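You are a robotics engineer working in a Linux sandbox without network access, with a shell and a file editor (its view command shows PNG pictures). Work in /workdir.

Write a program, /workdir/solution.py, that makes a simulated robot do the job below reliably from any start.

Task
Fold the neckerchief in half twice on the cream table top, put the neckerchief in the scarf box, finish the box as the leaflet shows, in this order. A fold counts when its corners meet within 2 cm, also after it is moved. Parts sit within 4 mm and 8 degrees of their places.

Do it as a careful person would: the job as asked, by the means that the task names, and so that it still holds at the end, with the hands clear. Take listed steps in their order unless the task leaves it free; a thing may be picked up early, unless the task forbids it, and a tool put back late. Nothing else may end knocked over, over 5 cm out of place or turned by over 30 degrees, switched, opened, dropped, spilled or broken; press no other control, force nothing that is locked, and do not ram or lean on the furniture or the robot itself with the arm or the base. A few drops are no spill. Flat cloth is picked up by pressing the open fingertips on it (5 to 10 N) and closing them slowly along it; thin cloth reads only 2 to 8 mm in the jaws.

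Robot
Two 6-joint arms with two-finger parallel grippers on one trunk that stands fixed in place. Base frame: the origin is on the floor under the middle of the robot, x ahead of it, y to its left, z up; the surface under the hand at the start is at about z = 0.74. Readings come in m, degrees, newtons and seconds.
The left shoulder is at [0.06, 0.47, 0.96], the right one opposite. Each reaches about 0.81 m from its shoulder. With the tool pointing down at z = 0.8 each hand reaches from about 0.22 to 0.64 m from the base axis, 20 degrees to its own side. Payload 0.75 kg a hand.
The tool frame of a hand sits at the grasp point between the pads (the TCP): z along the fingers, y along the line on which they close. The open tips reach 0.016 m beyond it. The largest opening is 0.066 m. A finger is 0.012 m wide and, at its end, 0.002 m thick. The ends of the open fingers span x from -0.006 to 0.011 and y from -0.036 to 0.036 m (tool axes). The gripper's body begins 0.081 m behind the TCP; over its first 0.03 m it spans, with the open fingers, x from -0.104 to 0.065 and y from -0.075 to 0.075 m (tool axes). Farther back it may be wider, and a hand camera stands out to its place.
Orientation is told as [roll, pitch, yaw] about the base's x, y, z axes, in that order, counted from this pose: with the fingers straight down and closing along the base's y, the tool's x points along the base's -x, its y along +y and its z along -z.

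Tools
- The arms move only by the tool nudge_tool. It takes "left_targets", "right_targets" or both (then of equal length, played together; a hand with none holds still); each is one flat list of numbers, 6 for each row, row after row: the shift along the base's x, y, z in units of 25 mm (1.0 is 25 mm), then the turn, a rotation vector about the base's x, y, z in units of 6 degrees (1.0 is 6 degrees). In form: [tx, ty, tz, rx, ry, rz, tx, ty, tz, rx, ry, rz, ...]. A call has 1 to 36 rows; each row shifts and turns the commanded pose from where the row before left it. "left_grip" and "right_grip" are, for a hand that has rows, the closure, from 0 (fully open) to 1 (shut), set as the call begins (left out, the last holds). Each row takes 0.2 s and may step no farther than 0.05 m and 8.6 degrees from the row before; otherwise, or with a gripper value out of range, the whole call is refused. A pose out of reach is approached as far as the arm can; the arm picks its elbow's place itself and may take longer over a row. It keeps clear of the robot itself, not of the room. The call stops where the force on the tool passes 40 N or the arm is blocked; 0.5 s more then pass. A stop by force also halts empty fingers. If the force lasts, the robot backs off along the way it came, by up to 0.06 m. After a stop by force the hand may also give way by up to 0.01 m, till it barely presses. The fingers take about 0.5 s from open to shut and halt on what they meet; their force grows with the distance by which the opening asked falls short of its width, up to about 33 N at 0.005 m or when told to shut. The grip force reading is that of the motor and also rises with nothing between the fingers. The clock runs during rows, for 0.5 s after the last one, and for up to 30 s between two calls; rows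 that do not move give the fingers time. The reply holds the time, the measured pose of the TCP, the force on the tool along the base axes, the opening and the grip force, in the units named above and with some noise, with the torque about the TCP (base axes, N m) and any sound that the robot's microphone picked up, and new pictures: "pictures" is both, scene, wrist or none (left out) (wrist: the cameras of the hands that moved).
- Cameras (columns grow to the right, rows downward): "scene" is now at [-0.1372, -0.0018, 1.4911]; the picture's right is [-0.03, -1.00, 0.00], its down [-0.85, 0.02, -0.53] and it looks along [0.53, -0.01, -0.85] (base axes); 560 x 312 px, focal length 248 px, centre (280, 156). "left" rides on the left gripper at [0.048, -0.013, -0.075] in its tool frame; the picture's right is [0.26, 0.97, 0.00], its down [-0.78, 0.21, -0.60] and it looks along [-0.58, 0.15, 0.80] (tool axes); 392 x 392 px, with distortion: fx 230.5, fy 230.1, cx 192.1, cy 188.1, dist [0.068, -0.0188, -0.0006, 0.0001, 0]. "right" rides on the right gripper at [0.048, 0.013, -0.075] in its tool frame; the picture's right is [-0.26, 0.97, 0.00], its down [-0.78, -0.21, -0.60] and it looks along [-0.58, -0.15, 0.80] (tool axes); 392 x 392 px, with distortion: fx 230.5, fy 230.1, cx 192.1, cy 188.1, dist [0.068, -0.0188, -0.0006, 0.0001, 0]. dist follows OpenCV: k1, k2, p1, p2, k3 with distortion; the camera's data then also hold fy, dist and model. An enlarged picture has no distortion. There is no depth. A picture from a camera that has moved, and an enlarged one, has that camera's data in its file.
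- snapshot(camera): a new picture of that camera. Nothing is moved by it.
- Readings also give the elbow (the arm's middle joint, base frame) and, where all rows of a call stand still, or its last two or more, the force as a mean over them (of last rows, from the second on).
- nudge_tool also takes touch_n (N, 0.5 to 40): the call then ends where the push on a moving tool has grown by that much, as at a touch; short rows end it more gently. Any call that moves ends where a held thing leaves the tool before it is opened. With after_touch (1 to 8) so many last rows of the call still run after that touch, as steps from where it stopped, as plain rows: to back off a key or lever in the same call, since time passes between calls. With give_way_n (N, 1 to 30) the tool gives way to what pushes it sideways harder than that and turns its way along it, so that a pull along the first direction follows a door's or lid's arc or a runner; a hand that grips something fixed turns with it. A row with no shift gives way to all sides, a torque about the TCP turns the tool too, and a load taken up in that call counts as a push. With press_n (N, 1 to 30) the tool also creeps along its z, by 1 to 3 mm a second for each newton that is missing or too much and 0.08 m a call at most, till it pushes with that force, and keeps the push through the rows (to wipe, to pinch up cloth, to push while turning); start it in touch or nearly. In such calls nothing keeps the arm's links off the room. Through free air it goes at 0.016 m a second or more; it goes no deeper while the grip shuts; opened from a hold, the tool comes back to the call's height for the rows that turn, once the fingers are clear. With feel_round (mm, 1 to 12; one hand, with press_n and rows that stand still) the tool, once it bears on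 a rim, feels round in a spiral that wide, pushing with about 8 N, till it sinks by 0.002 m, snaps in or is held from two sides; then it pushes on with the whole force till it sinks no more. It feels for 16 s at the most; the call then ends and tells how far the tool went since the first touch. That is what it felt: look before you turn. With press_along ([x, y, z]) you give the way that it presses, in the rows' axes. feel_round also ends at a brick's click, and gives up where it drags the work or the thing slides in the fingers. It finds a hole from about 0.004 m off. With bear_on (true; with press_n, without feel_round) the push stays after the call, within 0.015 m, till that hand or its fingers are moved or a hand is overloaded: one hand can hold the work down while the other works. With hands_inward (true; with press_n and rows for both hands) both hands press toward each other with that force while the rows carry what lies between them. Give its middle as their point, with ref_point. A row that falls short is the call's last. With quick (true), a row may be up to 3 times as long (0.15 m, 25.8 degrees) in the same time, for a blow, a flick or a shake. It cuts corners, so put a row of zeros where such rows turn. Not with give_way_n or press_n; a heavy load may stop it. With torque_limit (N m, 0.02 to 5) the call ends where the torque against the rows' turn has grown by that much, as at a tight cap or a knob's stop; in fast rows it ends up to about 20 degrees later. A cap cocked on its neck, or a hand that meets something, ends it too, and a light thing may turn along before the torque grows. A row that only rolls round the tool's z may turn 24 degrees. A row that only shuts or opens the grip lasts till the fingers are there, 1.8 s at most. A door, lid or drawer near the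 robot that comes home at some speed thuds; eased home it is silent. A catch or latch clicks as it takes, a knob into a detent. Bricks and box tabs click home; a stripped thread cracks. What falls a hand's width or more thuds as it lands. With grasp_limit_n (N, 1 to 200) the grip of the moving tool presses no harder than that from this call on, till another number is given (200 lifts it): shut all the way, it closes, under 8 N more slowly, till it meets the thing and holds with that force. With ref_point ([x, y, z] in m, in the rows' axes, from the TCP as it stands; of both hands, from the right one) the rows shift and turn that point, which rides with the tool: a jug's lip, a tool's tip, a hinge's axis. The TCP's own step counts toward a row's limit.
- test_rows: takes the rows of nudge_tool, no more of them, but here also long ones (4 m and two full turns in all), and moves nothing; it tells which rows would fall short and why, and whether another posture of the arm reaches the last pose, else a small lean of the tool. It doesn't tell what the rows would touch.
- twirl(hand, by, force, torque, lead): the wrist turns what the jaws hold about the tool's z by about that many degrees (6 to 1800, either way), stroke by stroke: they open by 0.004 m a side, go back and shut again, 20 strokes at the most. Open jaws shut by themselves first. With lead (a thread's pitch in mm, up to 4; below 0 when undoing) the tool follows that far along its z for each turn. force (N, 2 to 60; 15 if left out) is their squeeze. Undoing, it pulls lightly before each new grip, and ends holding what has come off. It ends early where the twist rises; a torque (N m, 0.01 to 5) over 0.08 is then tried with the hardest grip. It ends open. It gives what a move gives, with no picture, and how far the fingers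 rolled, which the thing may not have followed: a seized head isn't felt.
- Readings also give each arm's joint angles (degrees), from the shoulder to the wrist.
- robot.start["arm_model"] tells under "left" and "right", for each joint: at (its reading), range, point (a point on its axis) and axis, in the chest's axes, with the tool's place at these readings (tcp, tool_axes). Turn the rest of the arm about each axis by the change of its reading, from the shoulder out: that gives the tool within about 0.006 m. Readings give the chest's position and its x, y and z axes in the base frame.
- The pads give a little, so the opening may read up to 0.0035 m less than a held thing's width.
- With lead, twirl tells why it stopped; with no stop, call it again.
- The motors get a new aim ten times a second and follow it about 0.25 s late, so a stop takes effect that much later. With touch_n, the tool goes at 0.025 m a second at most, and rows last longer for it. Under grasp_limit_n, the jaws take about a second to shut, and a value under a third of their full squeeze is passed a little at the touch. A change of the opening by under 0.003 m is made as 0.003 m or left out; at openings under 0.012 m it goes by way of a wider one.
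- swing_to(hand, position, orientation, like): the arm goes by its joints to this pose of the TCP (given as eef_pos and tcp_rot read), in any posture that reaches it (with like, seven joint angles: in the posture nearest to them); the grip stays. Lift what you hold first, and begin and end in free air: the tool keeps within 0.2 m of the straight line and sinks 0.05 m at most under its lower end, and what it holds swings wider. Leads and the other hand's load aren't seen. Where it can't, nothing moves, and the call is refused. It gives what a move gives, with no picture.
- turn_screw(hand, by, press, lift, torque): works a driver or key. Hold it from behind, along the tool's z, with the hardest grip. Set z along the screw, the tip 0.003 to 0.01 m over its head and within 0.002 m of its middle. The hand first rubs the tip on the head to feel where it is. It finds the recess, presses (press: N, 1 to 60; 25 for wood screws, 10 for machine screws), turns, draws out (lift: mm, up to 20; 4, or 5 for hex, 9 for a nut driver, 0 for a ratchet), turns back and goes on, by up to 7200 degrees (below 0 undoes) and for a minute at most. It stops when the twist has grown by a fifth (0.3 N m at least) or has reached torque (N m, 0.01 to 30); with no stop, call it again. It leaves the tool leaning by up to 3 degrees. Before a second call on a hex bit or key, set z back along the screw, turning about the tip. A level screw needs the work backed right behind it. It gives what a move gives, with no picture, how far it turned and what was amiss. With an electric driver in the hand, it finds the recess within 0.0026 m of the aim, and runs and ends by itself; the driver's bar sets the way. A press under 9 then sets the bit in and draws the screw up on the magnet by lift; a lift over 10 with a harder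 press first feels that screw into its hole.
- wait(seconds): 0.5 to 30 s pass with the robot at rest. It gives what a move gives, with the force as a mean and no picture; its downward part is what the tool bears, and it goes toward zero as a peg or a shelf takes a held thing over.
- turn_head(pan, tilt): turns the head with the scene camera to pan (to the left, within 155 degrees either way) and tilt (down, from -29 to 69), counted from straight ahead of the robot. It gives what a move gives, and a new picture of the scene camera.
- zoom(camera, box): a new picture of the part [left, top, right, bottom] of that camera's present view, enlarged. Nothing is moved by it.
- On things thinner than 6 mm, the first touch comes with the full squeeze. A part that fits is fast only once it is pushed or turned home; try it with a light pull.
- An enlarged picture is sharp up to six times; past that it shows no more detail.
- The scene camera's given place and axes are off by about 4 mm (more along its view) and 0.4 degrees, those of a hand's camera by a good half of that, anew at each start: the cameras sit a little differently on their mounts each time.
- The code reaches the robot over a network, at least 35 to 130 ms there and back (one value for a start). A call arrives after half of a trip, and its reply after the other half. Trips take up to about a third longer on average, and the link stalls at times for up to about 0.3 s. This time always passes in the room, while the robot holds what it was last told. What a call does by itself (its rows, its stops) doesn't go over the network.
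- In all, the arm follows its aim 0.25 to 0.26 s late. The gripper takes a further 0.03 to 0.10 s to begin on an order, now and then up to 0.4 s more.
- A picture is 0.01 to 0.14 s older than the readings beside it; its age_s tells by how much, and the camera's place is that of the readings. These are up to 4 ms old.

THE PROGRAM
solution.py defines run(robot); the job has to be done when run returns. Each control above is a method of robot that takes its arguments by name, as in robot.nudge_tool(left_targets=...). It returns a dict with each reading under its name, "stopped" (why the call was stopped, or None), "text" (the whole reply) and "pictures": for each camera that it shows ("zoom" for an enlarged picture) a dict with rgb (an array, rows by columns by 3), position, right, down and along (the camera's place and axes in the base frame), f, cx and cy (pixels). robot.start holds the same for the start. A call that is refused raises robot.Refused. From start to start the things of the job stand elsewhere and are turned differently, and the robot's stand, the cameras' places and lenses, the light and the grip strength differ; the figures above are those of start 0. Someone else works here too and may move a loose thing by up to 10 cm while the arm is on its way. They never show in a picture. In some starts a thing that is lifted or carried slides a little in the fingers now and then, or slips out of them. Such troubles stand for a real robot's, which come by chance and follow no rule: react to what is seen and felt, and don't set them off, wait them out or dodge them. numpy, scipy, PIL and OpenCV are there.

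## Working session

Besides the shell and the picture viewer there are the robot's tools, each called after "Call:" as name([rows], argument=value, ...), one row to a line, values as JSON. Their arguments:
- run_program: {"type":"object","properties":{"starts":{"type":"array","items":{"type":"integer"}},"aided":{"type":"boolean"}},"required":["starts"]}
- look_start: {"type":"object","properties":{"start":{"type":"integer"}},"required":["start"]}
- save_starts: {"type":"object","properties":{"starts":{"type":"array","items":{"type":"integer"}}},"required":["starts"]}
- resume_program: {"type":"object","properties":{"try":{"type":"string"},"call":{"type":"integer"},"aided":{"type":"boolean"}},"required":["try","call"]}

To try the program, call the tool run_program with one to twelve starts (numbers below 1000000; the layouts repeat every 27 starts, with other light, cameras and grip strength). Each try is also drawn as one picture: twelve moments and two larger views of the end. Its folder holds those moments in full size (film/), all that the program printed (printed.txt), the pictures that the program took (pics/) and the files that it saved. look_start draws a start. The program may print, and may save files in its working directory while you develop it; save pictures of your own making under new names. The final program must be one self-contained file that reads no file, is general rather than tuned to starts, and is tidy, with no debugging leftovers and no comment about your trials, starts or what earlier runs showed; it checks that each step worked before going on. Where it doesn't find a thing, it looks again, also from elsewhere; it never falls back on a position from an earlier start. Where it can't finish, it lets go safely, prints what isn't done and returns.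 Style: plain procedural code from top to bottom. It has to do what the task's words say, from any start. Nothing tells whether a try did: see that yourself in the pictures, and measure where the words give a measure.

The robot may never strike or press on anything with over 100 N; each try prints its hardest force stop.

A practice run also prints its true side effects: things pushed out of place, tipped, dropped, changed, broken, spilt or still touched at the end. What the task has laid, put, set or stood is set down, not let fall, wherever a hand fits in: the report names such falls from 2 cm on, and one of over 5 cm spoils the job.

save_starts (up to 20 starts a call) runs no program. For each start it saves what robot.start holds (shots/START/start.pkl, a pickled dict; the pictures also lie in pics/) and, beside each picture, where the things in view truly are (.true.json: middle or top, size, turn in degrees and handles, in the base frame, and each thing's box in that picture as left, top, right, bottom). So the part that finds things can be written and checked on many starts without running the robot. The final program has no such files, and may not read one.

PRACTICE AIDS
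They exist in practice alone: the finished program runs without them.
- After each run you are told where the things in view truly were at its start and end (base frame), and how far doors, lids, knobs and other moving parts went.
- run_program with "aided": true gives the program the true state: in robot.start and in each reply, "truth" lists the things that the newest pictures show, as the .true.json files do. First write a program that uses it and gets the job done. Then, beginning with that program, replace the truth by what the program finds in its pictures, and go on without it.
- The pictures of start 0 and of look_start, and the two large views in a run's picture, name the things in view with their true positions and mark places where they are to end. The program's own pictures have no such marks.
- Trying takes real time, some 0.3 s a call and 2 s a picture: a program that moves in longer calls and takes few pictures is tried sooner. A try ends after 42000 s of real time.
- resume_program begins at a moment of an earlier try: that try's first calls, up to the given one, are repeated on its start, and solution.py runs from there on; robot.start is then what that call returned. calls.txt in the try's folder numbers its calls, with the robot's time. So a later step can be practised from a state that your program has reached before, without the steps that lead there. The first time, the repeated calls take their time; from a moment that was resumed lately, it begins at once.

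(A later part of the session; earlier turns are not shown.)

```bash
cd /workdir; wc -l dev/p*.py; cat dev/p7_cloth.py
```

```text
   468 dev/p1_core.py
   219 dev/p2_calib.py
   175 dev/p3_see.py
   487 dev/p4_gifts.py
   171 dev/p5_lid.py
   201 dev/p6_print.py
   362 dev/p7_cloth.py
   432 dev/p7b_fold.py
   210 dev/p7c_job.py
    83 dev/p8_dev.py
  2808 total


# ---------------------------------------------------------------- holding the cloth

CLOTH_SQUEEZE = 7
PINCH_SPAN = 0.045
PRESS = {"press_n": 7, "press_along": [0, 0, -1]}
ONE_LAYER = 0.00245                         # a pinched single layer reads less than this
JAMMED = 0.007                              # and cloth that is wedged crosswise in the jaws more than this
CORNER_HOLD = np.array([0.031, 0.015])      # along the edge on which the jaws close, and in from it


def holds_cloth(*hands):
    return all(opening(hand) > 0.0012 for hand in hands)


def pinch_choice(hand, xy, way, wish=None):
    """(cost, yaw, lean) of the easiest pinch at xy that closes along `way`; the cost is infinite if there is none."""
    best = (np.inf, 0.0, 0.0)
    out, blocks = outward(hand, xy), np.vstack([[PLATE], carton_blocks("box"), carton_blocks("lid")])
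    for yaw in (out + wrap(bearing(way) + side - out) for side in (90, -90)):
        ahead = 1 if abs(yaw - out) < 90 else -1
        for lean in np.array([0, 6, 12, -8, 18, 24, -16, 30, 36]) * ahead:
            T = tool_pose(above(xy, 0.0), yaw, lean)
            if clearance(gripper_points(T, PINCH_SPAN), blocks) > 0.008 and reaches(hand, T, shifted(T, UP * 0.08)):
                best = min(best, (abs(lean) / 15 + abs(yaw - (out if wish is None else wish)) / 90, yaw, lean))
                break
    return best


def hover(spots, aside=0.0):
    """Brings the open hands over their spots (xy, yaw, lean), each from its own side, and has their cameras look."""
    goals = {hand: tool_pose(above(xy, 0.075), yaw, lean) for hand, (xy, yaw, lean) in spots.items()}
    if aside:
        swing({hand: shifted(T, [0, aside * SIDE[hand], 0.03]) for hand, T in goals.items()}, quick=True)
    swing(goals, grips={hand: JAWS for hand in spots}, quick=not aside, rest=2, pictures="wrist")


def close_look(hand, plan, xy, radius=0.09, within=0.017):
    """Where the hand's picture shows the bit of cloth that the plan has at xy; None if it is no longer there."""
    view = hand_view(hand)
    close = cloth_plan(view, xy - 0.12, xy + 0.12)
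    points = xy + patch((-radius, radius), (-radius, radius))
    near_cloth = cv2.dilate(plan["red"].astype(np.float32), np.ones((9, 9))) * cv2.erode(plan["seen"].astype(np.float32), np.ones((7, 7)), borderValue=0)
    points = points[(np.linalg.norm(points - xy, axis=1) < radius) & (plan_sample(plan, near_cloth, points) > 0.5)]
    shift = np.zeros(2)
    for blur in (0.005, 0.002):
        due = plan_at(plan, points, blur)[0]

        def misses(shift):
            ink, seen = plan_at(close, points + shift, blur)
            return (ink - seen * due) / max(np.linalg.norm(seen * due), 1e-3)
        shift = least_squares(lambda shift: np.r_[misses(shift), 10 * shift], shift, x_scale=1e-3, max_nfev=12).x
    note("close look", hand, shift * 1000, "%.2f" % (misses(shift) ** 2).sum())
    dump("close_" + hand, (view, plan["view"], xy))
    return xy + shift if (misses(shift) ** 2).sum() < 0.85 and np.linalg.norm(shift) < within else None


def come_down(goals, span, exact=True):
    """Lowers the hands to their goals in steps that never go back up, so that the joints' friction keeps its way."""
    for _ in range(3):
        glide({hand: [shifted(T, UP * 0.04)] for hand, T in goals.items()}, step=0.02, grips=dict.fromkeys(goals, span))
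        for room in (0.029, 0.021, 0.015, 0.01, 0.006, 0.003)[::1 if exact else 2]:
            glide({hand: [shifted(T, UP * min(room, pose(hand)[2, 3] - T[2, 3] - 0.0015))] for hand, T in goals.items()}, step=0.015)
        note("down", [(pose(hand) - T)[:3, 3] * 1000 for hand, T in goals.items()])
        if all(abs((pose(hand) - T)[:2, 3] @ T[:2, 1]) < (0.002 if exact else 0.0045) for hand, T in goals.items()):
            break


def press_on(spots, high=0.0, exact=True):
    """Presses the open fingertips evenly on the cloth at each spot (xy, yaw, lean)."""
    come_down({hand: tool_pose(above(xy, 0.002 + high), yaw, lean) for hand, (xy, yaw, lean) in spots.items()}, PINCH_SPAN, exact)
    still(spots, 8, **PRESS)
    level = {hand: np.r_[0, 0, 0, np.cross(UP, pose(hand)[:3, 1]) * pose(hand)[2, 1]] for hand in spots}
    nudge({hand: [row] + [np.zeros(6)] * 3 for hand, row in level.items()}, **PRESS)
    note("pressed", [(tips(hand) - above(spots[hand][0], 0)) * 1000 for hand in spots])


def gather(hands):
    """Shuts the pressing fingers slowly."""
    still(hands, 10, dict.fromkeys(hands, 0), grasp_limit_n=CLOTH_SQUEEZE, **PRESS)
    stuck = [hand for hand in hands if opening(hand) > 0.0055]
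    if stuck:
        note("stuck", [opening(hand) for hand in hands])
        still(stuck, 5, dict.fromkeys(stuck, 0), grasp_limit_n=CLOTH_SQUEEZE + 2, **PRESS)
    note("pinched", [(hand, opening(hand)) for hand in hands])


def pinch(spots, high=0.0, exact=True):
    """Pinches the cloth at each spot (xy, yaw, lean) and lifts a little; tells whether the hands have it."""
    press_on(spots, high, exact)
    gather(list(spots))
    lift(spots, 0.04)
    note("lifted", [opening(hand) for hand in spots])
    return holds_cloth(*spots) and all(opening(hand) < JAMMED for hand in spots)


def leaning_poses(hand, points, sag=0.025):
    """Tool poses for (x, y, height, yaw) of the fingertips, leaning outward as far as the reach asks for."""
    leans = [0]
    for *xy, height, yaw in points:
        out = outward(hand, xy)             # the motors' aim lies above and beyond the sagging hand
        poses = ((lean, tool_pose(above(xy, height), yaw, lean, out)) for lean in range(max(leans[-1] - 8, 0), 110, 4))
        leans.append(next((lean for lean, T in poses if reaches(hand, T, shifted(T, sag * np.r_[heading(out) / 2, 1]), margin=5)), None))
        if leans[-1] is None:
            raise Trouble(f"the {hand} arm cannot carry the cloth to {np.round([*xy, height], 2)}")
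    leans, steps = np.array(leans[1:]), np.arange(len(points))
    leans = (leans - 6 * abs(steps[:, None] - steps)).max(1)
    leans = np.convolve(np.pad(leans, 1, "edge"), [0.25, 0.5, 0.25], "valid")
    return [tool_pose(above(xy, height), yaw, lean, outward(hand, xy)) for (*xy, height, yaw), lean in zip(points, leans)]


def haul(paths, brisk=False, **options):
    """Takes the fingertips through (x, y, height, yaw), in one quick row each if brisk; tells whether they have got there
    with the cloth."""
    points = {hand: [np.r_[tips(hand) - UP * W["table"], yaw_of(hand)]] for hand in paths}
    for goals in zip(*paths.values()):
        count = 3 if brisk else 1 + int(max(max(dist(points[hand][-1][:3], goal[:3]) / 0.03, abs(points[hand][-1][3] - goal[3]) / 6)
                                            for hand, goal in zip(paths, goals)))
        for hand, goal in zip(paths, goals):
            points[hand] += list(np.linspace(points[hand][-1], goal, count + 1)[1:])
    for hand, way in points.items():        # the wrist does not roll all the way round
        for point in way[1:]:
            point[3] = np.clip(point[3], outward(hand, point) - 160, outward(hand, point) + 160)
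    begun = 1
    for sag in (0.025, 0.055):              # an arm that has fallen short goes on with more lean
        poses = {hand: leaning_poses(hand, way[begun:], sag) for hand, way in points.items()}
        if brisk:
            glide({hand: way[2::3] for hand, way in poses.items()}, 0.148, 24.0, quick=True, **options)
        else:
            glide(poses, 0.046, **options)
        left = sum(np.linalg.norm(np.array(way)[:, :3] + UP * W["table"] - tips(hand), axis=1) for hand, way in points.items())
        note("haul", [((tips(hand) - above(way[-1], way[-1][2])) * 1000).round() for hand, way in points.items()], [opening(hand) for hand in paths])
        if left[-1] < 0.04 * len(paths) or brisk or W["reply"]["stopped"] or not holds_cloth(*paths):
            break
        begun = max(int(left.argmin()), 1)
    return holds_cloth(*paths) and left[-1] < 0.05 * len(paths)


def haul_both(path, half, yaws, **options):
    """Takes both hands, `half` to either side of the cloth's middle line, through (x, height)."""
    return haul({hand: [(x, cloth_middle() + SIDE[hand] * half, height, yaws[hand]) for x, height in path] for hand in HANDS},
                **options)


def let_go(*hands):
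    """Opens the hands and draws them back from the cloth."""
    still(hands, 3, dict.fromkeys(hands, 0.035))
    glide({hand: [shifted(pose(hand), -0.07 * pose(hand)[:3, 2])] for hand in hands}, step=0.015)


def put_down():
    """Lays what the hands still hold of the cloth on the middle of the table, and parks them."""
    holding = [hand for hand in HANDS if holds_cloth(hand) and opening(hand) < 0.015 and tips(hand)[2] > W["table"] + 0.05]
    for hand in HANDS:
        if hand not in holding and tips(hand)[2] < W["table"] + 0.06:
            still([hand], 3, {hand: max(opening(hand), 0.035)})
    park(*(hand for hand in HANDS if hand not in holding))
    if holding:
        half = min(dist(tips("left"), tips("right")) / 2, 0.15) if len(holding) == 2 else 0.05
        try:
            uncross_wrists(holding)
            haul({hand: [(x, cloth_middle() + SIDE[hand] * half, height, np.clip(yaw_of(hand), -135, 135))
                         for x, height in ((0.36, np.clip(tips(hand)[2] - W["table"], 0.15, 0.3)), (0.46, 0.04))] for hand in holding})
        finally:
            let_go(*holding)
            park(*holding)


# ---------------------------------------------------------------- spreading the cloth

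def hold_on(hand, sheet, u, doubt):
    """A hold on the sheet's first edge, at the length u along it."""
    xy, corner = on_sheet(sheet, (u, CORNER_HOLD[1])), bool(u < CLOTH / 2)
    inward = bearing(unit(sheet[2]) + corner * unit(sheet[1]))
    cost, yaw, lean = pinch_choice(hand, xy, sheet[1], inward + SIDE[hand] * 40)
    return {"hand": hand, "spot": (xy, yaw, lean), "corner": corner, "cost": cost + doubt,
            "twist": SIDE[hand] * 40 + wrap(yaw - inward - SIDE[hand] * 40), "sense": np.sign(np.linalg.det(sheet[1:]))}


def corner_holds(hand, plan, sheets):
    """Holds at flat corners, closing along each sheet's first edge."""
    near = patch((0.006, 0.065), (0.006, 0.03))
    return [hold_on(hand, sheet, CORNER_HOLD[0], 4 * (print_misses(plan, sheet, near, 0.002) ** 2).sum()) for sheet in sheets]


def best_holds(hands, plan, worth):
    """Holds at corners, or else on the outline, the best first. worth(xy) tells how well a place suits; below zero it does not."""
    corners = [way for sheet, _ in find_corners(plan, 0.42) if worth(sheet[0]) > 0 for way in (sheet, flipped(sheet))]
    holds = [hold for hand in hands for hold in corner_holds(hand, plan, corners)]
    if all(hold["cost"] > 4 for hold in holds):
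        edges = [(sheet, 3 + 8 * miss - worth(on_sheet(sheet, (CLOTH / 2, 0)))) for sheet, miss in find_borders(plan, worth)]
        holds += [hold_on(hand, sheet, CLOTH / 2, doubt) for hand in hands for sheet, doubt in sorted(edges, key=lambda edge: edge[1])[:8]]
    return sorted((hold for hold in holds if hold["cost"] < np.inf), key=lambda hold: hold["cost"])


def take_hold(plan, hold, clean=False):
    """Pinches the cloth at a hold. A clean one has to be at its very spot and on one layer, or it is let go again."""
    hand, (xy, yaw, lean) = hold["hand"], hold["spot"]
    dump("tip", (plan["view"], [], hold["spot"]))
    note("HOLD", hand, "corner" * hold["corner"], xy, "%.0f %.0f cost %.1f twist %.0f" % (yaw, lean, hold["cost"], hold["twist"]))
    hover({hand: hold["spot"]})
    seen = close_look(hand, plan, xy, 0.04, 0.012)
    hold["corner"] &= seen is not None
    if hold["corner"] or not clean:
        if pinch({hand: (xy if seen is None else seen, yaw, lean)}, 0.0, False) and (on_corner(hold) or not clean):
            return True
        lift([hand], -0.025)
        let_go(hand)
    park(hand)
    return False


def table_end():
    """An x at which cloth hangs down in front of the table. Drawn up over the edge from there, it cannot tuck under."""
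    return 0.175 + ahead()


def trail_tip(hold, turned, lower):
    """Lets the cloth hang from one hold and draws it onto the table, so that its farthest corner trails. Gives the way to that."""
    hand, side = hold["hand"], SIDE[hold["hand"]]
    start, end = np.array([table_end(), -side * 0.07]), np.array([0.59 + ahead(), side * 0.19])
    yaw = hold["twist"] - side * (148 - turned)
    up = [(*tips(hand)[:2], max(tips(hand)[2] - W["table"], 0.3), yaw_of(hand)), (0.3, -side * 0.02, 0.55, yaw), (*start, 0.55, yaw)]
    over = [(*start, 0.4 - lower, yaw), (*(start + end) / 2, 0.37 - lower, yaw), (*end, 0.27 - lower, yaw)]
    return unit(start - end) if haul({hand: up}, rest=5) and haul({hand: over}, rest=1) else None


def on_corner(hold):
    """Whether a hand has a corner and nothing else."""
    return hold["corner"] and opening(hold["hand"]) < ONE_LAYER


def trail_corner(holds, half):
    """Lets the cloth hang from two holds and draws it onto the table. Gives the plan and the holds on corners that trail
    there, the best first: those next to a corner that is held."""
    yaws = {hand: hold["twist"] - SIDE[hand] * 90 for hand, hold in holds.items()}
    near = table_end()
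    if not haul_both([(0.42, 0.3), (0.3, 0.44), (near, 0.44)], half, yaws, rest=5):
        return None, []
    oc("hang0")
    if not haul_both([(near, 0.22), (near + 0.2, 0.19), (near + 0.42, 0.07)], half, yaws, rest=1):
        return None, []
    plan = see_cloth()
    dump("trail", plan["view"])
    meet("TRAILED")
    sheets, found = [way for sheet, _ in find_corners(plan, 0.42) for way in (sheet, flipped(sheet))], []
    keepers = [hand for hand in holds if on_corner(holds[hand])]
    for rank, keeper in enumerate(keepers or sorted(HANDS, key=opening)):
        for sheet in sheets:
            way = tips(keeper)[:2] - sheet[0]
            if 0.25 < np.linalg.norm(way) < 0.4 and unit(way) @ unit(sheet[1]) > 0.9 or not keepers and way[0] > 0.15:
                along, across = corner_holds(OTHER[keeper], plan, [sheet, flipped(sheet)])
                shared = {"last": bool(keepers), "sense": along["sense"]}
                doubt = 1.5 * (rank + (bool(keepers) and along["sense"] != SIDE[OTHER[keeper]]))
                found += [{**hold, **shared, "across": k, "cost": hold["cost"] + 2 * k + doubt} for k, hold in enumerate((along, across))]
    return plan, sorted((hold for hold in found if hold["cost"] < np.inf), key=lambda hold: hold["cost"])


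def hand_over(kept, new):
    """Lifts the cloth by the new hold and lets the other one go."""
    paths = {hand: [(x, SIDE[hand] * y, height, yaw_of(hand))]
             for hand, x, y, height in ((kept["hand"], 0.45, 0.15, 0.12), (new["hand"], 0.34, 0.08, 0.45))}
    lifted = haul(paths)
    let_go(kept["hand"])
    park(kept["hand"])
    return lifted


def hang_by_two_corners(plan, failures, turn_over):
    """From any heap: gets a corner into each hand, two that are neighbours. Gives the holds, the older first, or None.

    Hung from a point of its edge, the cloth ends in a corner; hung from that point and that corner, in a neighbour of it.
    The face that is pinched ends up on top, so to turn the cloth over it is first trailed backward, and taken by that tip.
    """
    middle = np.median(W["cloth"], axis=0)
    choices = best_holds(HANDS, plan, lambda xy: 10 * dist(xy, middle))
    choices = [hold for k, hold in enumerate(choices) if all(dist(hold["spot"][0], other["spot"][0]) > 0.015 for other in choices[:k])]
    if failures % 4 == 3 or not choices:
        fetch_cloth(failures // 2)
        return None
    kept, new, lower = choices[failures % 4 % len(choices)], None, 0.0
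    if not take_hold(plan, kept):
        return None
    for turned in [0] * turn_over + [0, 50, -40, 90, 0, 50]:
        if new is None:
            way = trail_tip(kept, 180 - turned if turn_over else turned, lower)
            if way is None:
                return None
            plan = see_cloth()
            dump("trail", plan["view"])
            meet("TRAILED")
            last = ((plan["low"] + cloth_outline(plan)[0] * plan["cell"]) @ way).max()
            if last - tips(kept["hand"])[:2] @ way < 0.2:
                lower = min(lower + 0.1, 0.2)
                continue
            choices = best_holds([OTHER[kept["hand"]]], plan, lambda xy: 20 * (xy @ way - last + 0.1))
            if not choices or not take_hold(plan, choices[0]):
                continue
            new = choices[0]
        if turn_over:
            note("OVER")
            if not hand_over(kept, new):
                return None
            kept, new, lower, turn_over = new, None, 0.0, False
            continue
        mark("PC")
        holds = {hold["hand"]: hold for hold in (kept, new)}
        half = dist(tips("left"), tips("right")) / 2
        plan, choices = trail_corner(holds, half)
        if not choices and holds_cloth(*HANDS):
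            plan, choices = trail_corner(holds, half - 0.03)
        if not holds_cloth(*HANDS):
            return None
        free = choices[0]["hand"] if choices else (kept if on_corner(new) else new)["hand"]
        kept, new, lower = holds[OTHER[free]], None, 0.0
        let_go(free)
        if choices and take_hold(plan, choices[0], clean=True):
            new = choices[0]
            if new["last"]:
                return kept, new
        else:
            park(free)
    return None


def hang_taut(yaws, most):
    """Lifts the cloth by two corners and takes the hands apart till it holds them back, or up to `most`. Gives half their
    distance, or None if the cloth is lost."""
    def apart(step):
        nudge({hand: [[0, SIDE[hand] * step / 2, 0, 0, 0, 0], np.zeros(6)] for hand in HANDS})
        return tips("left")[1] - tips("right")[1]
    x, _, z = (tips("left") + tips("right")) / 2
    if not haul_both([(np.clip(x, 0.36, 0.48), height) for height in (np.clip(z - W["table"], 0.15, 0.39), 0.39)], 0.124, yaws):
        return None
    widths = [apart(0.012)]
    while widths[-1] < most - 0.008 and len(widths) < 16:
        widths.append(apart(0.012))
        if widths[-1] - widths[-2] < 0.006:
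            widths.append(apart(-0.026))
            break
    note("taut", np.array(widths) * 1000)
    return widths[-1] / 2 if holds_cloth(*HANDS) else None


# The x and the height of the hands. The first way begins with a level run, so that the hem trails when it lands and does not tuck under.
LAY_TOWARD = [(0.655, 0.412), (0.517, 0.392), (0.455, 0.29), (0.41, 0.155), (0.315, 0.068), (0.262, 0.018)]
LAY_AWAY = [(0.175, 0.29), (0.3, 0.27), (0.45, 0.2), (0.56, 0.11), (0.617, 0.05), (0.635, 0.028)]


def lay_flat(half, yaws, toward):
    """Lays out the cloth that hangs taut from two corners. It is to trail on the side on which it leaves the fingers."""
    reach = shoulder("left")[0] + np.sqrt(0.7 ** 2 - (shoulder("left")[1] + abs(cloth_middle()) - half) ** 2)
    path = [(min(x + ahead(), reach), height) for x, height in (LAY_TOWARD if toward else LAY_AWAY)]
    if toward:
        laid = haul_both(path[:1], half, yaws, rest=10) and haul_both(path[1:], half, yaws, brisk=True, rest=2)
        dump("laid", see_cloth()["view"]); meet("LAID")  # DEV
    else:
        laid = haul_both([(0.3, 0.47), (table_end(), 0.47)], half, yaws, rest=6) and haul_both(path, half, yaws, rest=2)
    if laid:
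        let_go(*HANDS)
    return laid
```

```bash
cd /workdir; cat dev/p7b_fold.py
```

```text
# ---------------------------------------------------------------- folding

MIDDLE_HOLD = np.array([CLOTH / 2, 0.014])
MIDDLE_PATCHES = [patch((CLOTH / 2 - half, CLOTH / 2 + half), (0.006, depth)) for half, depth in ((0.06, 0.15), (0.09, 0.18), (0.045, 0.21))]


def ahead():
    """How much farther off than usual the table begins."""
    return max(W["near"] - 0.222, 0.0)


def edge_middle(plan, edge):
    """The sheet at the middle of an edge, set along it by the dots and by the stripe's length from the corners."""
    sheet, stripe = edge[3, 0], 0.0172
    middle = on_sheet(sheet, (CLOTH / 2, stripe))
    fits = [fit_print(plan, sheet, uv) for uv in MIDDLE_PATCHES]
    shifts = [0.0] + [(on_sheet(fit, (CLOTH / 2, stripe)) - middle) @ sheet[1] for fit, miss in fits if miss < 0.15]
    for first, way in ((0, 1), (6, -1)):
        if all((i, 0) in edge for i in range(first, 3, way)):
            points = [on_sheet(edge[i, 0], (NODES[i] - way * (NODES[0] - stripe) * (i == first), stripe)) for i in range(first, 3 + way, way)]
            shifts.append(way * (CLOTH / 2 - stripe - sum(map(dist, points, points[1:]))))
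    note("middle", np.array(shifts) * 1000)
    return np.vstack([sheet[0] + np.median(shifts) * sheet[1], sheet[1:]])


def pinch_pair(plan, spots, exact=True):
    """Both hands pinch their spots (xy, yaw, lean), after a close look."""
    hover(spots)
    seen = {hand: close_look(hand, plan, spot[0]) for hand, spot in spots.items()}
    return all(xy is not None for xy in seen.values()) and pinch({hand: (seen[hand], *spots[hand][1:]) for hand in spots}, 0.0, exact)


def far_corners(edges):
    """The sheets at the two corners of an open cloth that end up outside the folds, one for each hand."""
    sheets = sorted((edge[min(edge, key=sum)] for edge in edges), key=lambda sheet: -sheet[0, 0])[:2]
    return dict(zip(HANDS, sorted(sheets, key=lambda sheet: -sheet[0, 1])))


def tucked_under(plan, sheet):
    """Whether the red hem is broken at a corner. One that is tucked under would stay so through all the folding."""
    red = plan_sample(plan, plan["red"], on_sheet(sheet, np.moveaxis(np.mgrid[-0.02:0.056:0.0005, -0.02:0.056:0.0005], 0, -1))) > 0.5
    parts = cv2.connectedComponents(cv2.erode(red.astype(np.uint8), cv2.getStructuringElement(cv2.MORPH_ELLIPSE, (5, 5))))[1]
    return not np.intersect1d(parts[-1, :72], parts[:72, -1]).any()


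TIP_SPAN = 0.048
BEND_BACK = [(0.003, 0.03, 0), (0.018, 0.065, 5), (0.042, 0.1, 20), (0.06, 0.125, 60), (0.045, 0.1, 25), (0.028, 0.06, 5)]


def tip_poses(hand, xy, inward, high=0.004, gain=1.0):
    """The pose in which the jaws shut on a tip that stands at xy, and the poses that bend it back; None if there are none."""
    yaw = outward(hand, xy) + wrap(bearing(inward) + 90 - outward(hand, xy), 180)
    hinge, blocks = np.cross([*inward, 0], UP), blocks_but("cloth")
    for lean in range(0, 48, 4):
        poses = []
        for inset, height, bend in [(0.0, high + 0.002 + 0.006 * np.sin(np.radians(lean)), 0)] + BEND_BACK:
            R = turn(hinge * np.radians(bend * gain)) @ tool_pose(np.zeros(3), yaw, lean + bend * gain / 4)[:3, :3]
            poses.append(frame(above(xy + inset * inward, height) - R @ [0.0035, 0, TIP - 0.002], R))
        if (reaches(hand, *poses, margin=6) and reaches(hand, *(shifted(T, 0.02 * UP) for T in poses)) and reaches(hand, shifted(poses[0], 0.08 * UP))
                and all(clearance(gripper_points(T, TIP_SPAN), blocks) > 0.008 for T in poses)):
            note("tip poses", hand, xy, "%.0f %.0f" % (yaw, lean))
            return poses
    return None


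def uncurl_corners(plan, corners, attempt):
    """The jaws shut just over the corners. A tip that curls up is caught so, lifted, and bent back by the cloth's own weight.

    Tells whether there was one.
    """
    inset, paths = (0.012, 0.022)[attempt % 2], {}
    rng = np.random.default_rng(int(W["reply"]["time_s"] * 100)); inset = rng.choice([0.012, 0.017, 0.022]) if attempt == 0 else inset  # DEV
    for hand, sheet in corners.items():
        inward = unit(unit(sheet[1]) + unit(sheet[2]))
        high, gain = rng.choice([0.003, 0.004, 0.0055]), rng.choice([0.75, 1.0, 1.25])  # DEV
        note("UNCURL", hand, attempt, inset * 1000, high * 1000, gain)
        poses = tip_poses(hand, sheet[0] + inset * inward, inward, high, gain)
        if poses is not None:
            paths[hand] = poses
    if not paths:
        return False
    swing({hand: shifted(path[0], 0.07 * UP) for hand, path in paths.items()}, grips=dict.fromkeys(paths, JAWS), quick=True, rest=2,
          pictures="wrist")
    for hand in list(paths):
        xy = on_sheet(corners[hand], (0.05, 0.05))
        seen = close_look(hand, plan, xy, 0.045)
        if seen is None:
            del paths[hand]
        else:
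            paths[hand] = [shifted(T, np.r_[seen - xy, 0]) for T in paths[hand]]
    if not paths:
        return False
    come_down({hand: shifted(path[0], -0.003 * UP) for hand, path in paths.items()}, TIP_SPAN)
    for hand in paths: dump("tipopen_" + hand, (hand_view(hand), corners[hand]))  # DEV
    still(paths, 5, dict.fromkeys(paths, 0), grasp_limit_n=CLOTH_SQUEEZE + 1)
    for hand in paths: dump("tipshut_" + hand, (hand_view(hand), corners[hand]))  # DEV
    for hand in paths: note("CAUGHT", hand, opening(hand), (pose(hand) - paths[hand][0])[:3, 3] * 1000)  # DEV
    oc("SHUT")
    paths = {hand: path[1:] for hand, path in paths.items() if holds_cloth(hand)}
    if paths:
        glide({hand: path[:4] for hand, path in paths.items()}, 0.015, 5.0, rest=2)
        for hand in paths: note("BENT", hand, opening(hand), gap(pose(hand), paths[hand][3]))  # DEV
        dump("bent", look_at([tips(hand) for hand in paths], 0.08))
        glide({hand: path[4:] for hand, path in paths.items()}, 0.015, 5.0)
        let_go(*paths)
    return bool(paths)


def middle_spots(plan, edges):
    """Pinches (xy, yaw, lean) for both hands at the middles of two opposite edges; None if there are none."""
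    choices = []
    for pair in zip(edges, edges[2:] + edges[:2]):
        if all((3, 0) in edge for edge in pair) and pair[0][3, 0][2] @ heading(-90) > 0.6:
            sheets = {hand: edge_middle(plan, edge) for hand, edge in zip(HANDS, pair)}
            spots, total = {}, 0
            for hand, sheet in sheets.items():
                xy = on_sheet(sheet, MIDDLE_HOLD)
                cost, yaw, lean = pinch_choice(hand, xy, sheet[1], bearing(sheet[2]))
                spots[hand], total = (xy, yaw, lean), total + cost
            choices.append((total, spots))
    cost, spots = min(choices, key=lambda choice: choice[0], default=(np.inf, None))
    return spots if cost < 4 else None


def bar_poses(grips, x, y, height, line, rolls, toes=(0, 0)):
    """The hands' poses at the ends of a fold that runs from the right hand to the left one in the direction `line`.

    grips: each hand's distance from the fold's middle and its yaw from `line`.
    rolls: the hands' turns about the fold; toes: their leans toward its middle.
    """
    poses = {}
    for hand, roll, toe in zip(HANDS, np.broadcast_to(rolls, 2), toes):
        half, yaw = grips[hand]
        point = above(np.array([x, y]) + SIDE[hand] * half * heading(line), height)
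        R = turn(np.append(-np.radians(roll) * heading(line), 0)) @ tool_pose(point, line + yaw, -SIDE[hand] * toe, line)[:3, :3]
        poses[hand] = frame(point - TIP * R[:, 2], R)
    return poses


def fold_pose(xy, height, line, roll, toe):
    """The right hand's pose on a fold that it holds alone."""
    return bar_poses(dict.fromkeys(HANDS, (0.0, 180)), *xy, height, line, roll, (0, toe))["right"]


def carry_bar(grips, path, step=0.03, **options):
    """Takes the fold through (x, y, height, line, rolls, toes); tells whether it has got there and is still held."""
    poses = [bar_poses(grips, *point) for point in path]
    glide({hand: [both[hand] for both in poses] for hand in HANDS}, step, **options)
    note("bar", [((pose(hand) - poses[-1][hand])[:3, 3] * 1000).round() for hand in HANDS], [opening(hand) for hand in HANDS])
    return holds_cloth(*HANDS) and all(gap(pose(hand), poses[-1][hand])[0] < 0.04 for hand in HANDS)


def lay_bar(grips, path, tag):
    """Lets the cloth hang still at the path's first point, then lays it down briskly, so that its hems do not tuck under."""
    if not carry_bar(grips, path[:1], rest=8):
        return False
    oc("hang" + tag)
    mark("hang" + tag)
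    return carry_bar(grips, path[1:], 0.145, swivel=22.0, quick=True, rest=1)


def leave_fold(*hands):
    still(hands, 3, dict.fromkeys(hands, 0.02))
    glide({hand: [shifted(pose(hand), -0.03 * pose(hand)[:3, 2]), shifted(pose(hand), -0.05 * pose(hand)[:3, 2] + 0.04 * UP)]
           for hand in hands}, step=0.012)


FIRST_LAY = [(0.59, 0.185, 95), (0.51, 0.165, 100), (0.435, 0.13, 95), (0.393, 0.09, 78), (0.373, 0.055, 60), (0.361, 0.03, 46),
             (0.355, 0.016, 36)]


def first_fold(plan, spots):
    """Lifts the cloth by the middles of two edges, so that it hangs double, and lays it down toward the robot."""
    if not pinch_pair(plan, spots):
        return False
    left, right = (spots[hand][0] for hand in HANDS)
    middle, line = (left + right) / 2, wrap(bearing(left - right) - 90) + 90
    grips = {hand: (0.182, 180 * round((yaw - line) / 180)) for hand, (_, yaw, _) in spots.items()}
    low, high = free_lane(0.23)
    out, y = ahead(), max(np.clip(high, -0.075, -0.045), low - 0.025)
    lay = [(x + out, y, height, 90, roll, (-5, -5)) for x, height, roll in FIRST_LAY]
    if not carry_bar(grips, [(*middle, 0.12, line, 0), (*middle, 0.24, line, 10), (0.48 + out, y, 0.25, 90, 24), (0.55 + out, y, 0.24, 90, 70), lay[0]]):
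        return False
    if not lay_bar(grips, lay, "A"):
        return False
    carry_bar(grips, [(0.32 + out, y, 0.014, 90, 18), (0.262 + out, y, 0.014, 90, 0)], 0.015)
    meet("laidA")
    leave_fold(*HANDS)
    return True


def cloth_ends(plan, start, way):
    """How far the cloth goes on from a point in this way."""
    steps = np.arange(0, 0.25, 0.001)
    inside = plan_sample(plan, cloth_outline(plan)[1], start + steps[:, None] * unit(way))
    return float(steps[np.argmax(np.r_[inside[:-1], 0] < 0.5)])


def lower_edge(hand, xy, way):
    """How far from xy the cloth ends in this way, between the hand's fingers."""
    plan, steps = cloth_plan(hand_view(hand), xy - 0.06, xy + 0.06, cell=0.001), np.arange(-0.02, 0.03, 0.0005)
    points = xy + steps[:, None, None] * way + np.linspace(-0.018, 0.018, 37)[:, None] * [-way[1], way[0]]
    return float(steps[plan_sample(plan, plan["red"], points).mean(1) > 0.5].max(initial=steps[0]))


TWO_LAYERS = 0.00265
FIRM = 0.00165                              # jaws that read less have only the very hem, and not evenly


def pinch_step(plan, rim, out):
    """The right hand pinches both layers at their open edge. On two free layers it would take only the upper one.

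    So the leaning tips stand on the strip by which the lower layer juts out, and its ridge lifts the upper one into the pads.
    """
    yaw, aim = bearing(out), 0.008
    lean = next((lean for lean in (30, 34, 38) if reaches("right", tool_pose(above(rim + out * 0.02, 0.0), yaw, lean))), 42)
    hover({"right": (rim, yaw, lean)})
    xy = close_look("right", plan, rim)
    if xy is None:
        return False
    for _ in range(3):
        press_on({"right": (xy + aim * out, yaw, lean)}, 0.005)
        tip, seen = apply(pose("right"), [0.0095, 0, TIP])[:2], close_look("right", plan, rim, 0.05)
        xy = xy if seen is None else xy + out * ((seen - xy) @ out)
        beyond, room = (tip - xy) @ out, lower_edge("right", tip, out)
        dump("step", (hand_view("right"), xy, out))
        note("step", (beyond + room) * 1000, np.array([beyond, room]) * 1000)
        if room > -0.0007 and -0.003 < beyond < 0.006:
            gather(["right"])
            dump("drawn", see_cloth()["view"]); meet("drawn")  # DEV
            return opening("right") > FIRM
        aim += np.clip(min(0.001 - beyond, room - 0.0015), -0.005, 0.005)
    return False


SECOND_LAY = [(0.605, 0.212, 76), (0.49, 0.172, 70), (0.39, 0.077, 52), (0.34, 0.032, 38), (0.32, 0.018, 30)]
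TRAIL = 0.14                                # the square swings round behind a hand like a trailer of this length


def second_fold(plan, rim, spine, out):
    """Lifts the doubled cloth by the middles of its open edge and of its fold, and lays it down again."""
    if not pinch_step(plan, rim, out):
        return False
    yaw, aside = bearing(out), 41 + 250 * rim[1]
    glide({"right": [fold_pose(tips("right")[:2], 0.016, yaw + 180, aside, 8)]}, step=0.01, rest=1)
    xy = spine + out * ((tips("right")[:2] - spine) @ out - (CLOTH / 2 - 0.012))
    lean = next((lean for lean in (0, 4) if reaches("left", tool_pose(above(xy, 0.0), yaw, lean))), 8)
    hover({"left": (xy, yaw, lean)}, 0.1)
    dump("close_left", (hand_view("left"), plan["view"], xy))
    note("spine", lower_edge("left", xy, -out) * 1000)
    xy -= out * np.clip(lower_edge("left", xy, -out) - 0.009, -0.012, 0.008)     # fingers that reach over the fold take both layers
    for again in (True, False):
        press_on({"left": (xy - 0.003 * heading(outward("left", xy)), yaw, lean)}, 0.002)     # pressing, the arm creeps outward
        dump("spine", (hand_view("left"), xy, out))
        gather(["left"])
        if opening("left") > TWO_LAYERS or not again:
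            break
        xy += out * (0.004 if opening("left") < 0.00195 else -0.004)    # they have only the fold itself, or only the upper layer
        lift(["left"], 0.007)
        still(["left"], 3, {"left": PINCH_SPAN})
    length = dist(tips("left")[:2], tips("right")[:2])
    note("length", length)
    mark("heldB")
    grips = dict.fromkeys(HANDS, (length / 2, 180))
    if not (holds_cloth(*HANDS) and turn_bar(grips, aside) and lay_bar(grips, second_lay(), "B")):
        return False
    meet("laidB")
    mark("laidB")
    leave_square()
    return True


def second_lay():
    y = min(max(free_lane(0.305)[0], 0.0), free_lane(0.135)[1])
    return [(x + ahead(), y, height, 93, roll, (12, 12)) for x, height, roll in SECOND_LAY]


def turn_bar(grips, aside):
    """Lifts a fold that runs away from the robot and turns it crosswise. The right wrist can follow only if it is bent over."""
    middle = (tips("left") + tips("right"))[:2] / 2
    lift(HANDS, 0.04)
    if not carry_bar(grips, [(*(middle + [0.005, 0.01]), 0.13, 180, (-5, aside + 10), (4, 8)),
                             (*(middle + [0.02, 0.025]), 0.22, 170, (0, aside + 15), (5, 10)), (0.42, 0.0, 0.24, 140, (40, 60), (14, 10))]):
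        return False
    cross_wrist("right", -16)
    x, y, _, *grip = second_lay()[0]
    return carry_bar(grips, [(0.48, y / 2, 0.245, 100, 68, (14, 8)), (x, y, 0.235, *grip)])


def leave_square():
    """Lets go of the square. The left hand first draws it round by its closed corner, till the last fold faces the box."""
    leave_fold("right")
    park("right")
    meet("right off")
    xy, trailing, path = tips("left")[:2], -42.0, []
    twist = yaw_of("left") - trailing
    glide({"left": [tool_pose(above(xy, 0.02), trailing + twist)]}, swivel=3.5)
    while trailing < 53:
        xy = xy - 0.012 * heading(trailing + 78)
        trailing += np.degrees(0.012 / TRAIL)
        path.append((*xy, 0.02, trailing + twist))
    haul({"left": path})
    leave_fold("left")


SCOOP_SPAN = 0.036


def scoop_pose(xy, way, lean):
    """The pose in which the lower fingertip stands on the table at xy and points this way."""
    T = tool_pose(above(xy, 0.0), way - 90, lean, way)
    return shifted(T, (SCOOP_SPAN / 2 + 0.002) * T[:3, 1] * np.sign(T[2, 1]) + 0.002 * UP)


def scoop(target, inward):
    """The right hand slides one finger under the cloth as far as `target`, about in the direction `inward`, and shuts."""
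    blocks = blocks_but("cloth")
    for lean, way in ((lean, inward + by) for lean in (45, 40, 35, 30) for by in (0, -10, 10, -20, 20, -30, 30)):
        over = tool_pose(above(target - 0.02 * heading(way), 0.1), way - 90, 20, way)
        start, end = scoop_pose(target - 0.044 * heading(way), way, lean), scoop_pose(target, way, lean)
        if (way - outward("right", target) > 22 and clearance(gripper_points(start, SCOOP_SPAN), blocks) > 0.011
                and reaches("right", over) and reaches("right", over, shifted(start, UP * 0.06), start, end, margin=-0.1)):
            break
    else:
        raise Trouble("the folded neckerchief cannot be reached")
    swing({"right": over}, grips={"right": SCOOP_SPAN}, quick=True)
    come_down({"right": start}, SCOOP_SPAN)
    still(["right"], 6, press_n=3, press_along=[0, 0, -1])
    note("scoop", target, inward, way, lean, (pose("right") - start)[:3, 3] * 1000)
    peek("scoop", ["right"])
    step = np.r_[(end - pose("right"))[:2, 3] / 16, 0, 0, 0, 0]
    nudge({"right": [step] * 16 + [np.zeros(6)] * 2}, press_n=3, press_along=[0, 0, -1])
    note("slid", (pose("right") - end)[:3, 3] * 1000)
    peek("slid", ["right"])
    still(["right"], 10, {"right": 0}, press_n=3, press_along=[0, 0, -1], grasp_limit_n=8)
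    note("scooped", opening("right"))
    if opening("right") > JAMMED:
        still(["right"], 2, {"right": SCOOP_SPAN})
        glide({"right": [shifted(start, UP * 0.006)]}, step=0.008)
        return False
    lift(["right"], 0.02)
    note("raised", opening("right"))
    return holds_cloth("right")


BOX_WAY = [(0.04, 0.1), (0.04, -0.045), (-0.088, -0.072)]       # this and the next are in the box's frame
COMPARTMENT, COMPARTMENT_HALF, BOX_FLOOR = np.array([-0.029, 0.0]), 0.123, 0.004


def overhang(plan, corner, way, across):
    """How far lower layers jut out in this way at a corner of the upper one."""
    outline = plan["low"] + cloth_outline(plan)[0] * plan["cell"] - corner
    outline = outline[(abs(outline @ unit(across)) < 0.03) & (outline @ unit(way) > -0.03)]
    return float(np.percentile(outline @ unit(way), 90)) if len(outline) else np.inf


def edge_heights(hand, corner, along, inward):
    """How high the cloth stands at an open corner, and at the fold in which the edge that runs `along` from it ends.

    The hand's camera looks across the cloth from low down, so that it has that edge against the table.
    """
    way, xy = bearing(-inward) - 7 * SIDE[hand], corner + 0.09 * unit(along) + 0.17 * unit(inward)
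    swing({hand: tool_pose(above(xy, 0.12), way, 30)}, grips={hand: JAWS}, quick=True)
    glide({hand: [tool_pose(above(xy, 0.072), way, 55)]}, swivel=4.0, rest=2, pictures="wrist")
    view, steps, heights = hand_view(hand), np.arange(-0.01, 0.21, 0.002), np.arange(0, 0.06, 0.0005)
    points = np.array([above(corner + step * unit(along), -0.01) for step in steps])[:, None] + heights[:, None] * UP
    tops = (heights * (sample((cloth_red(view) & (colour(view)[2] > -0.9)).astype(np.float32), project(view, points)) > 0.5)).max(1)
    base = np.percentile(tops[(steps > 0.04) & (steps < 0.12)], 25)
    dump("low", (view, corner, along, inward))
    note("LOW", np.array([tops[steps < 0.025].max() - base, tops[steps > 0.12].max() - base, base - 0.01]) * 1000)
    park(hand)
    return tops[steps < 0.025].max() - base, tops[steps > 0.12].max() - base


def corners_meet(juts, curl=0.0):
    """Whether the corners are close enough, when lower layers jut out so far and the upper corner stands so high."""
    return np.linalg.norm(np.r_[np.maximum(np.add(juts, 0.005), 0), 0.7 * curl]) < 0.0165


def share_covered(plan):
    return cloth_outline(plan)[1].sum() * (plan["cell"] / CLOTH) ** 2


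def square_in_box():
    """Of a cloth that lies well folded at the box: the shift that would centre it, and its turn from the walls. Otherwise None."""
    view = look_at(carton_corners("box", W["box"]), 0.02)
    plan = cloth_plan(view, W["box"][:2] - [0.2, 0.2], W["box"][:2] + [0.16, 0.22], BOX_FLOOR + 0.003)
    dump("boxed", view)
    sheets = flat_part(plan, [sheet for sheet, _ in find_corners(plan, 0.5)])
    if (0, 0) not in sheets or len(sheets) < 3 or share_covered(plan) > 0.32:
        return None
    corner, u, v = sheets[0, 0]
    juts = overhang(plan, corner, -u, v), overhang(plan, corner, -v, u)
    sheet = sheets.get((1, 1), sheets[0, 0])
    shift = apply(flat_frame(W["box"]), [*COMPARTMENT, 0])[:2] - on_sheet(sheet, (CLOTH / 4, CLOTH / 4))
    turned = wrap(bearing(sheet[1] + sheet[2]) - 45 - W["box"][2], 90)
    note("IN BOX", np.array(juts) * 1000, len(sheets), share_covered(plan), shift * 1000, turned)
    return (shift, turned) if corners_meet(juts) else None


def draw_into_box(trailing):
    """The right hand draws the square, whose middle lies in the direction `trailing` from it, over the box's wall.

    It never pushes the cloth, and the last stretch, across the compartment, turns the square in line with the walls.
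    """
    box, xy = flat_frame(W["box"]), tips("right")[:2]
    twist, path = yaw_of("right") - trailing, []
    goals = apply(box, np.c_[BOX_WAY, np.zeros(len(BOX_WAY))])[:, :2]
    for goal in goals:
        while dist(xy, goal) > 0.008 and len(path) < 120:
            turned = np.clip(wrap(bearing(xy - goal) - trailing), -75, 75)
            xy = xy - 0.01 * heading(trailing + turned)
            trailing += np.degrees(0.01 / TRAIL * np.sin(np.radians(turned)))
            to_wall = apply(np.linalg.inv(box), [*xy, 0])[1] - SHAPES["box"][0][1]
            height = min(np.interp(to_wall, (0.03, 0.13), (0.075, 0.03)), np.interp(dist(xy, goals[-1]), (0, 0.15), (0.028, 0.075)))
            yaw = np.clip(trailing + twist, *outward("right", xy) + np.array([-155, 155]))
            path.append((*xy, height, yaw))
    path = leaning_poses("right", path[1::2] + path[-1:])
    note("draw", len(path), trailing)
    for part in (path[:1], path[1:]):
        glide({"right": part}, step=0.021, rest=1)
        if not holds_cloth("right") or gap(pose("right"), part[-1])[0] > 0.03:
            return False
    square = square_in_box()
    shift = 0.01 * unit(goals[-1] - goals[-2]) if square is None else square[0]
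    xy = np.clip(apply(np.linalg.inv(box), [*(tips("right")[:2] + shift), 0])[:2], (-0.115, -0.098), (0.0, 0.0))
    glide({"right": [tool_pose(above(apply(box, [*xy, 0]), 0.022), yaw)]}, step=0.01, rest=1)
    still(["right"], 3, {"right": 0.02})
    lift(["right"], 0.08)
    return True
```

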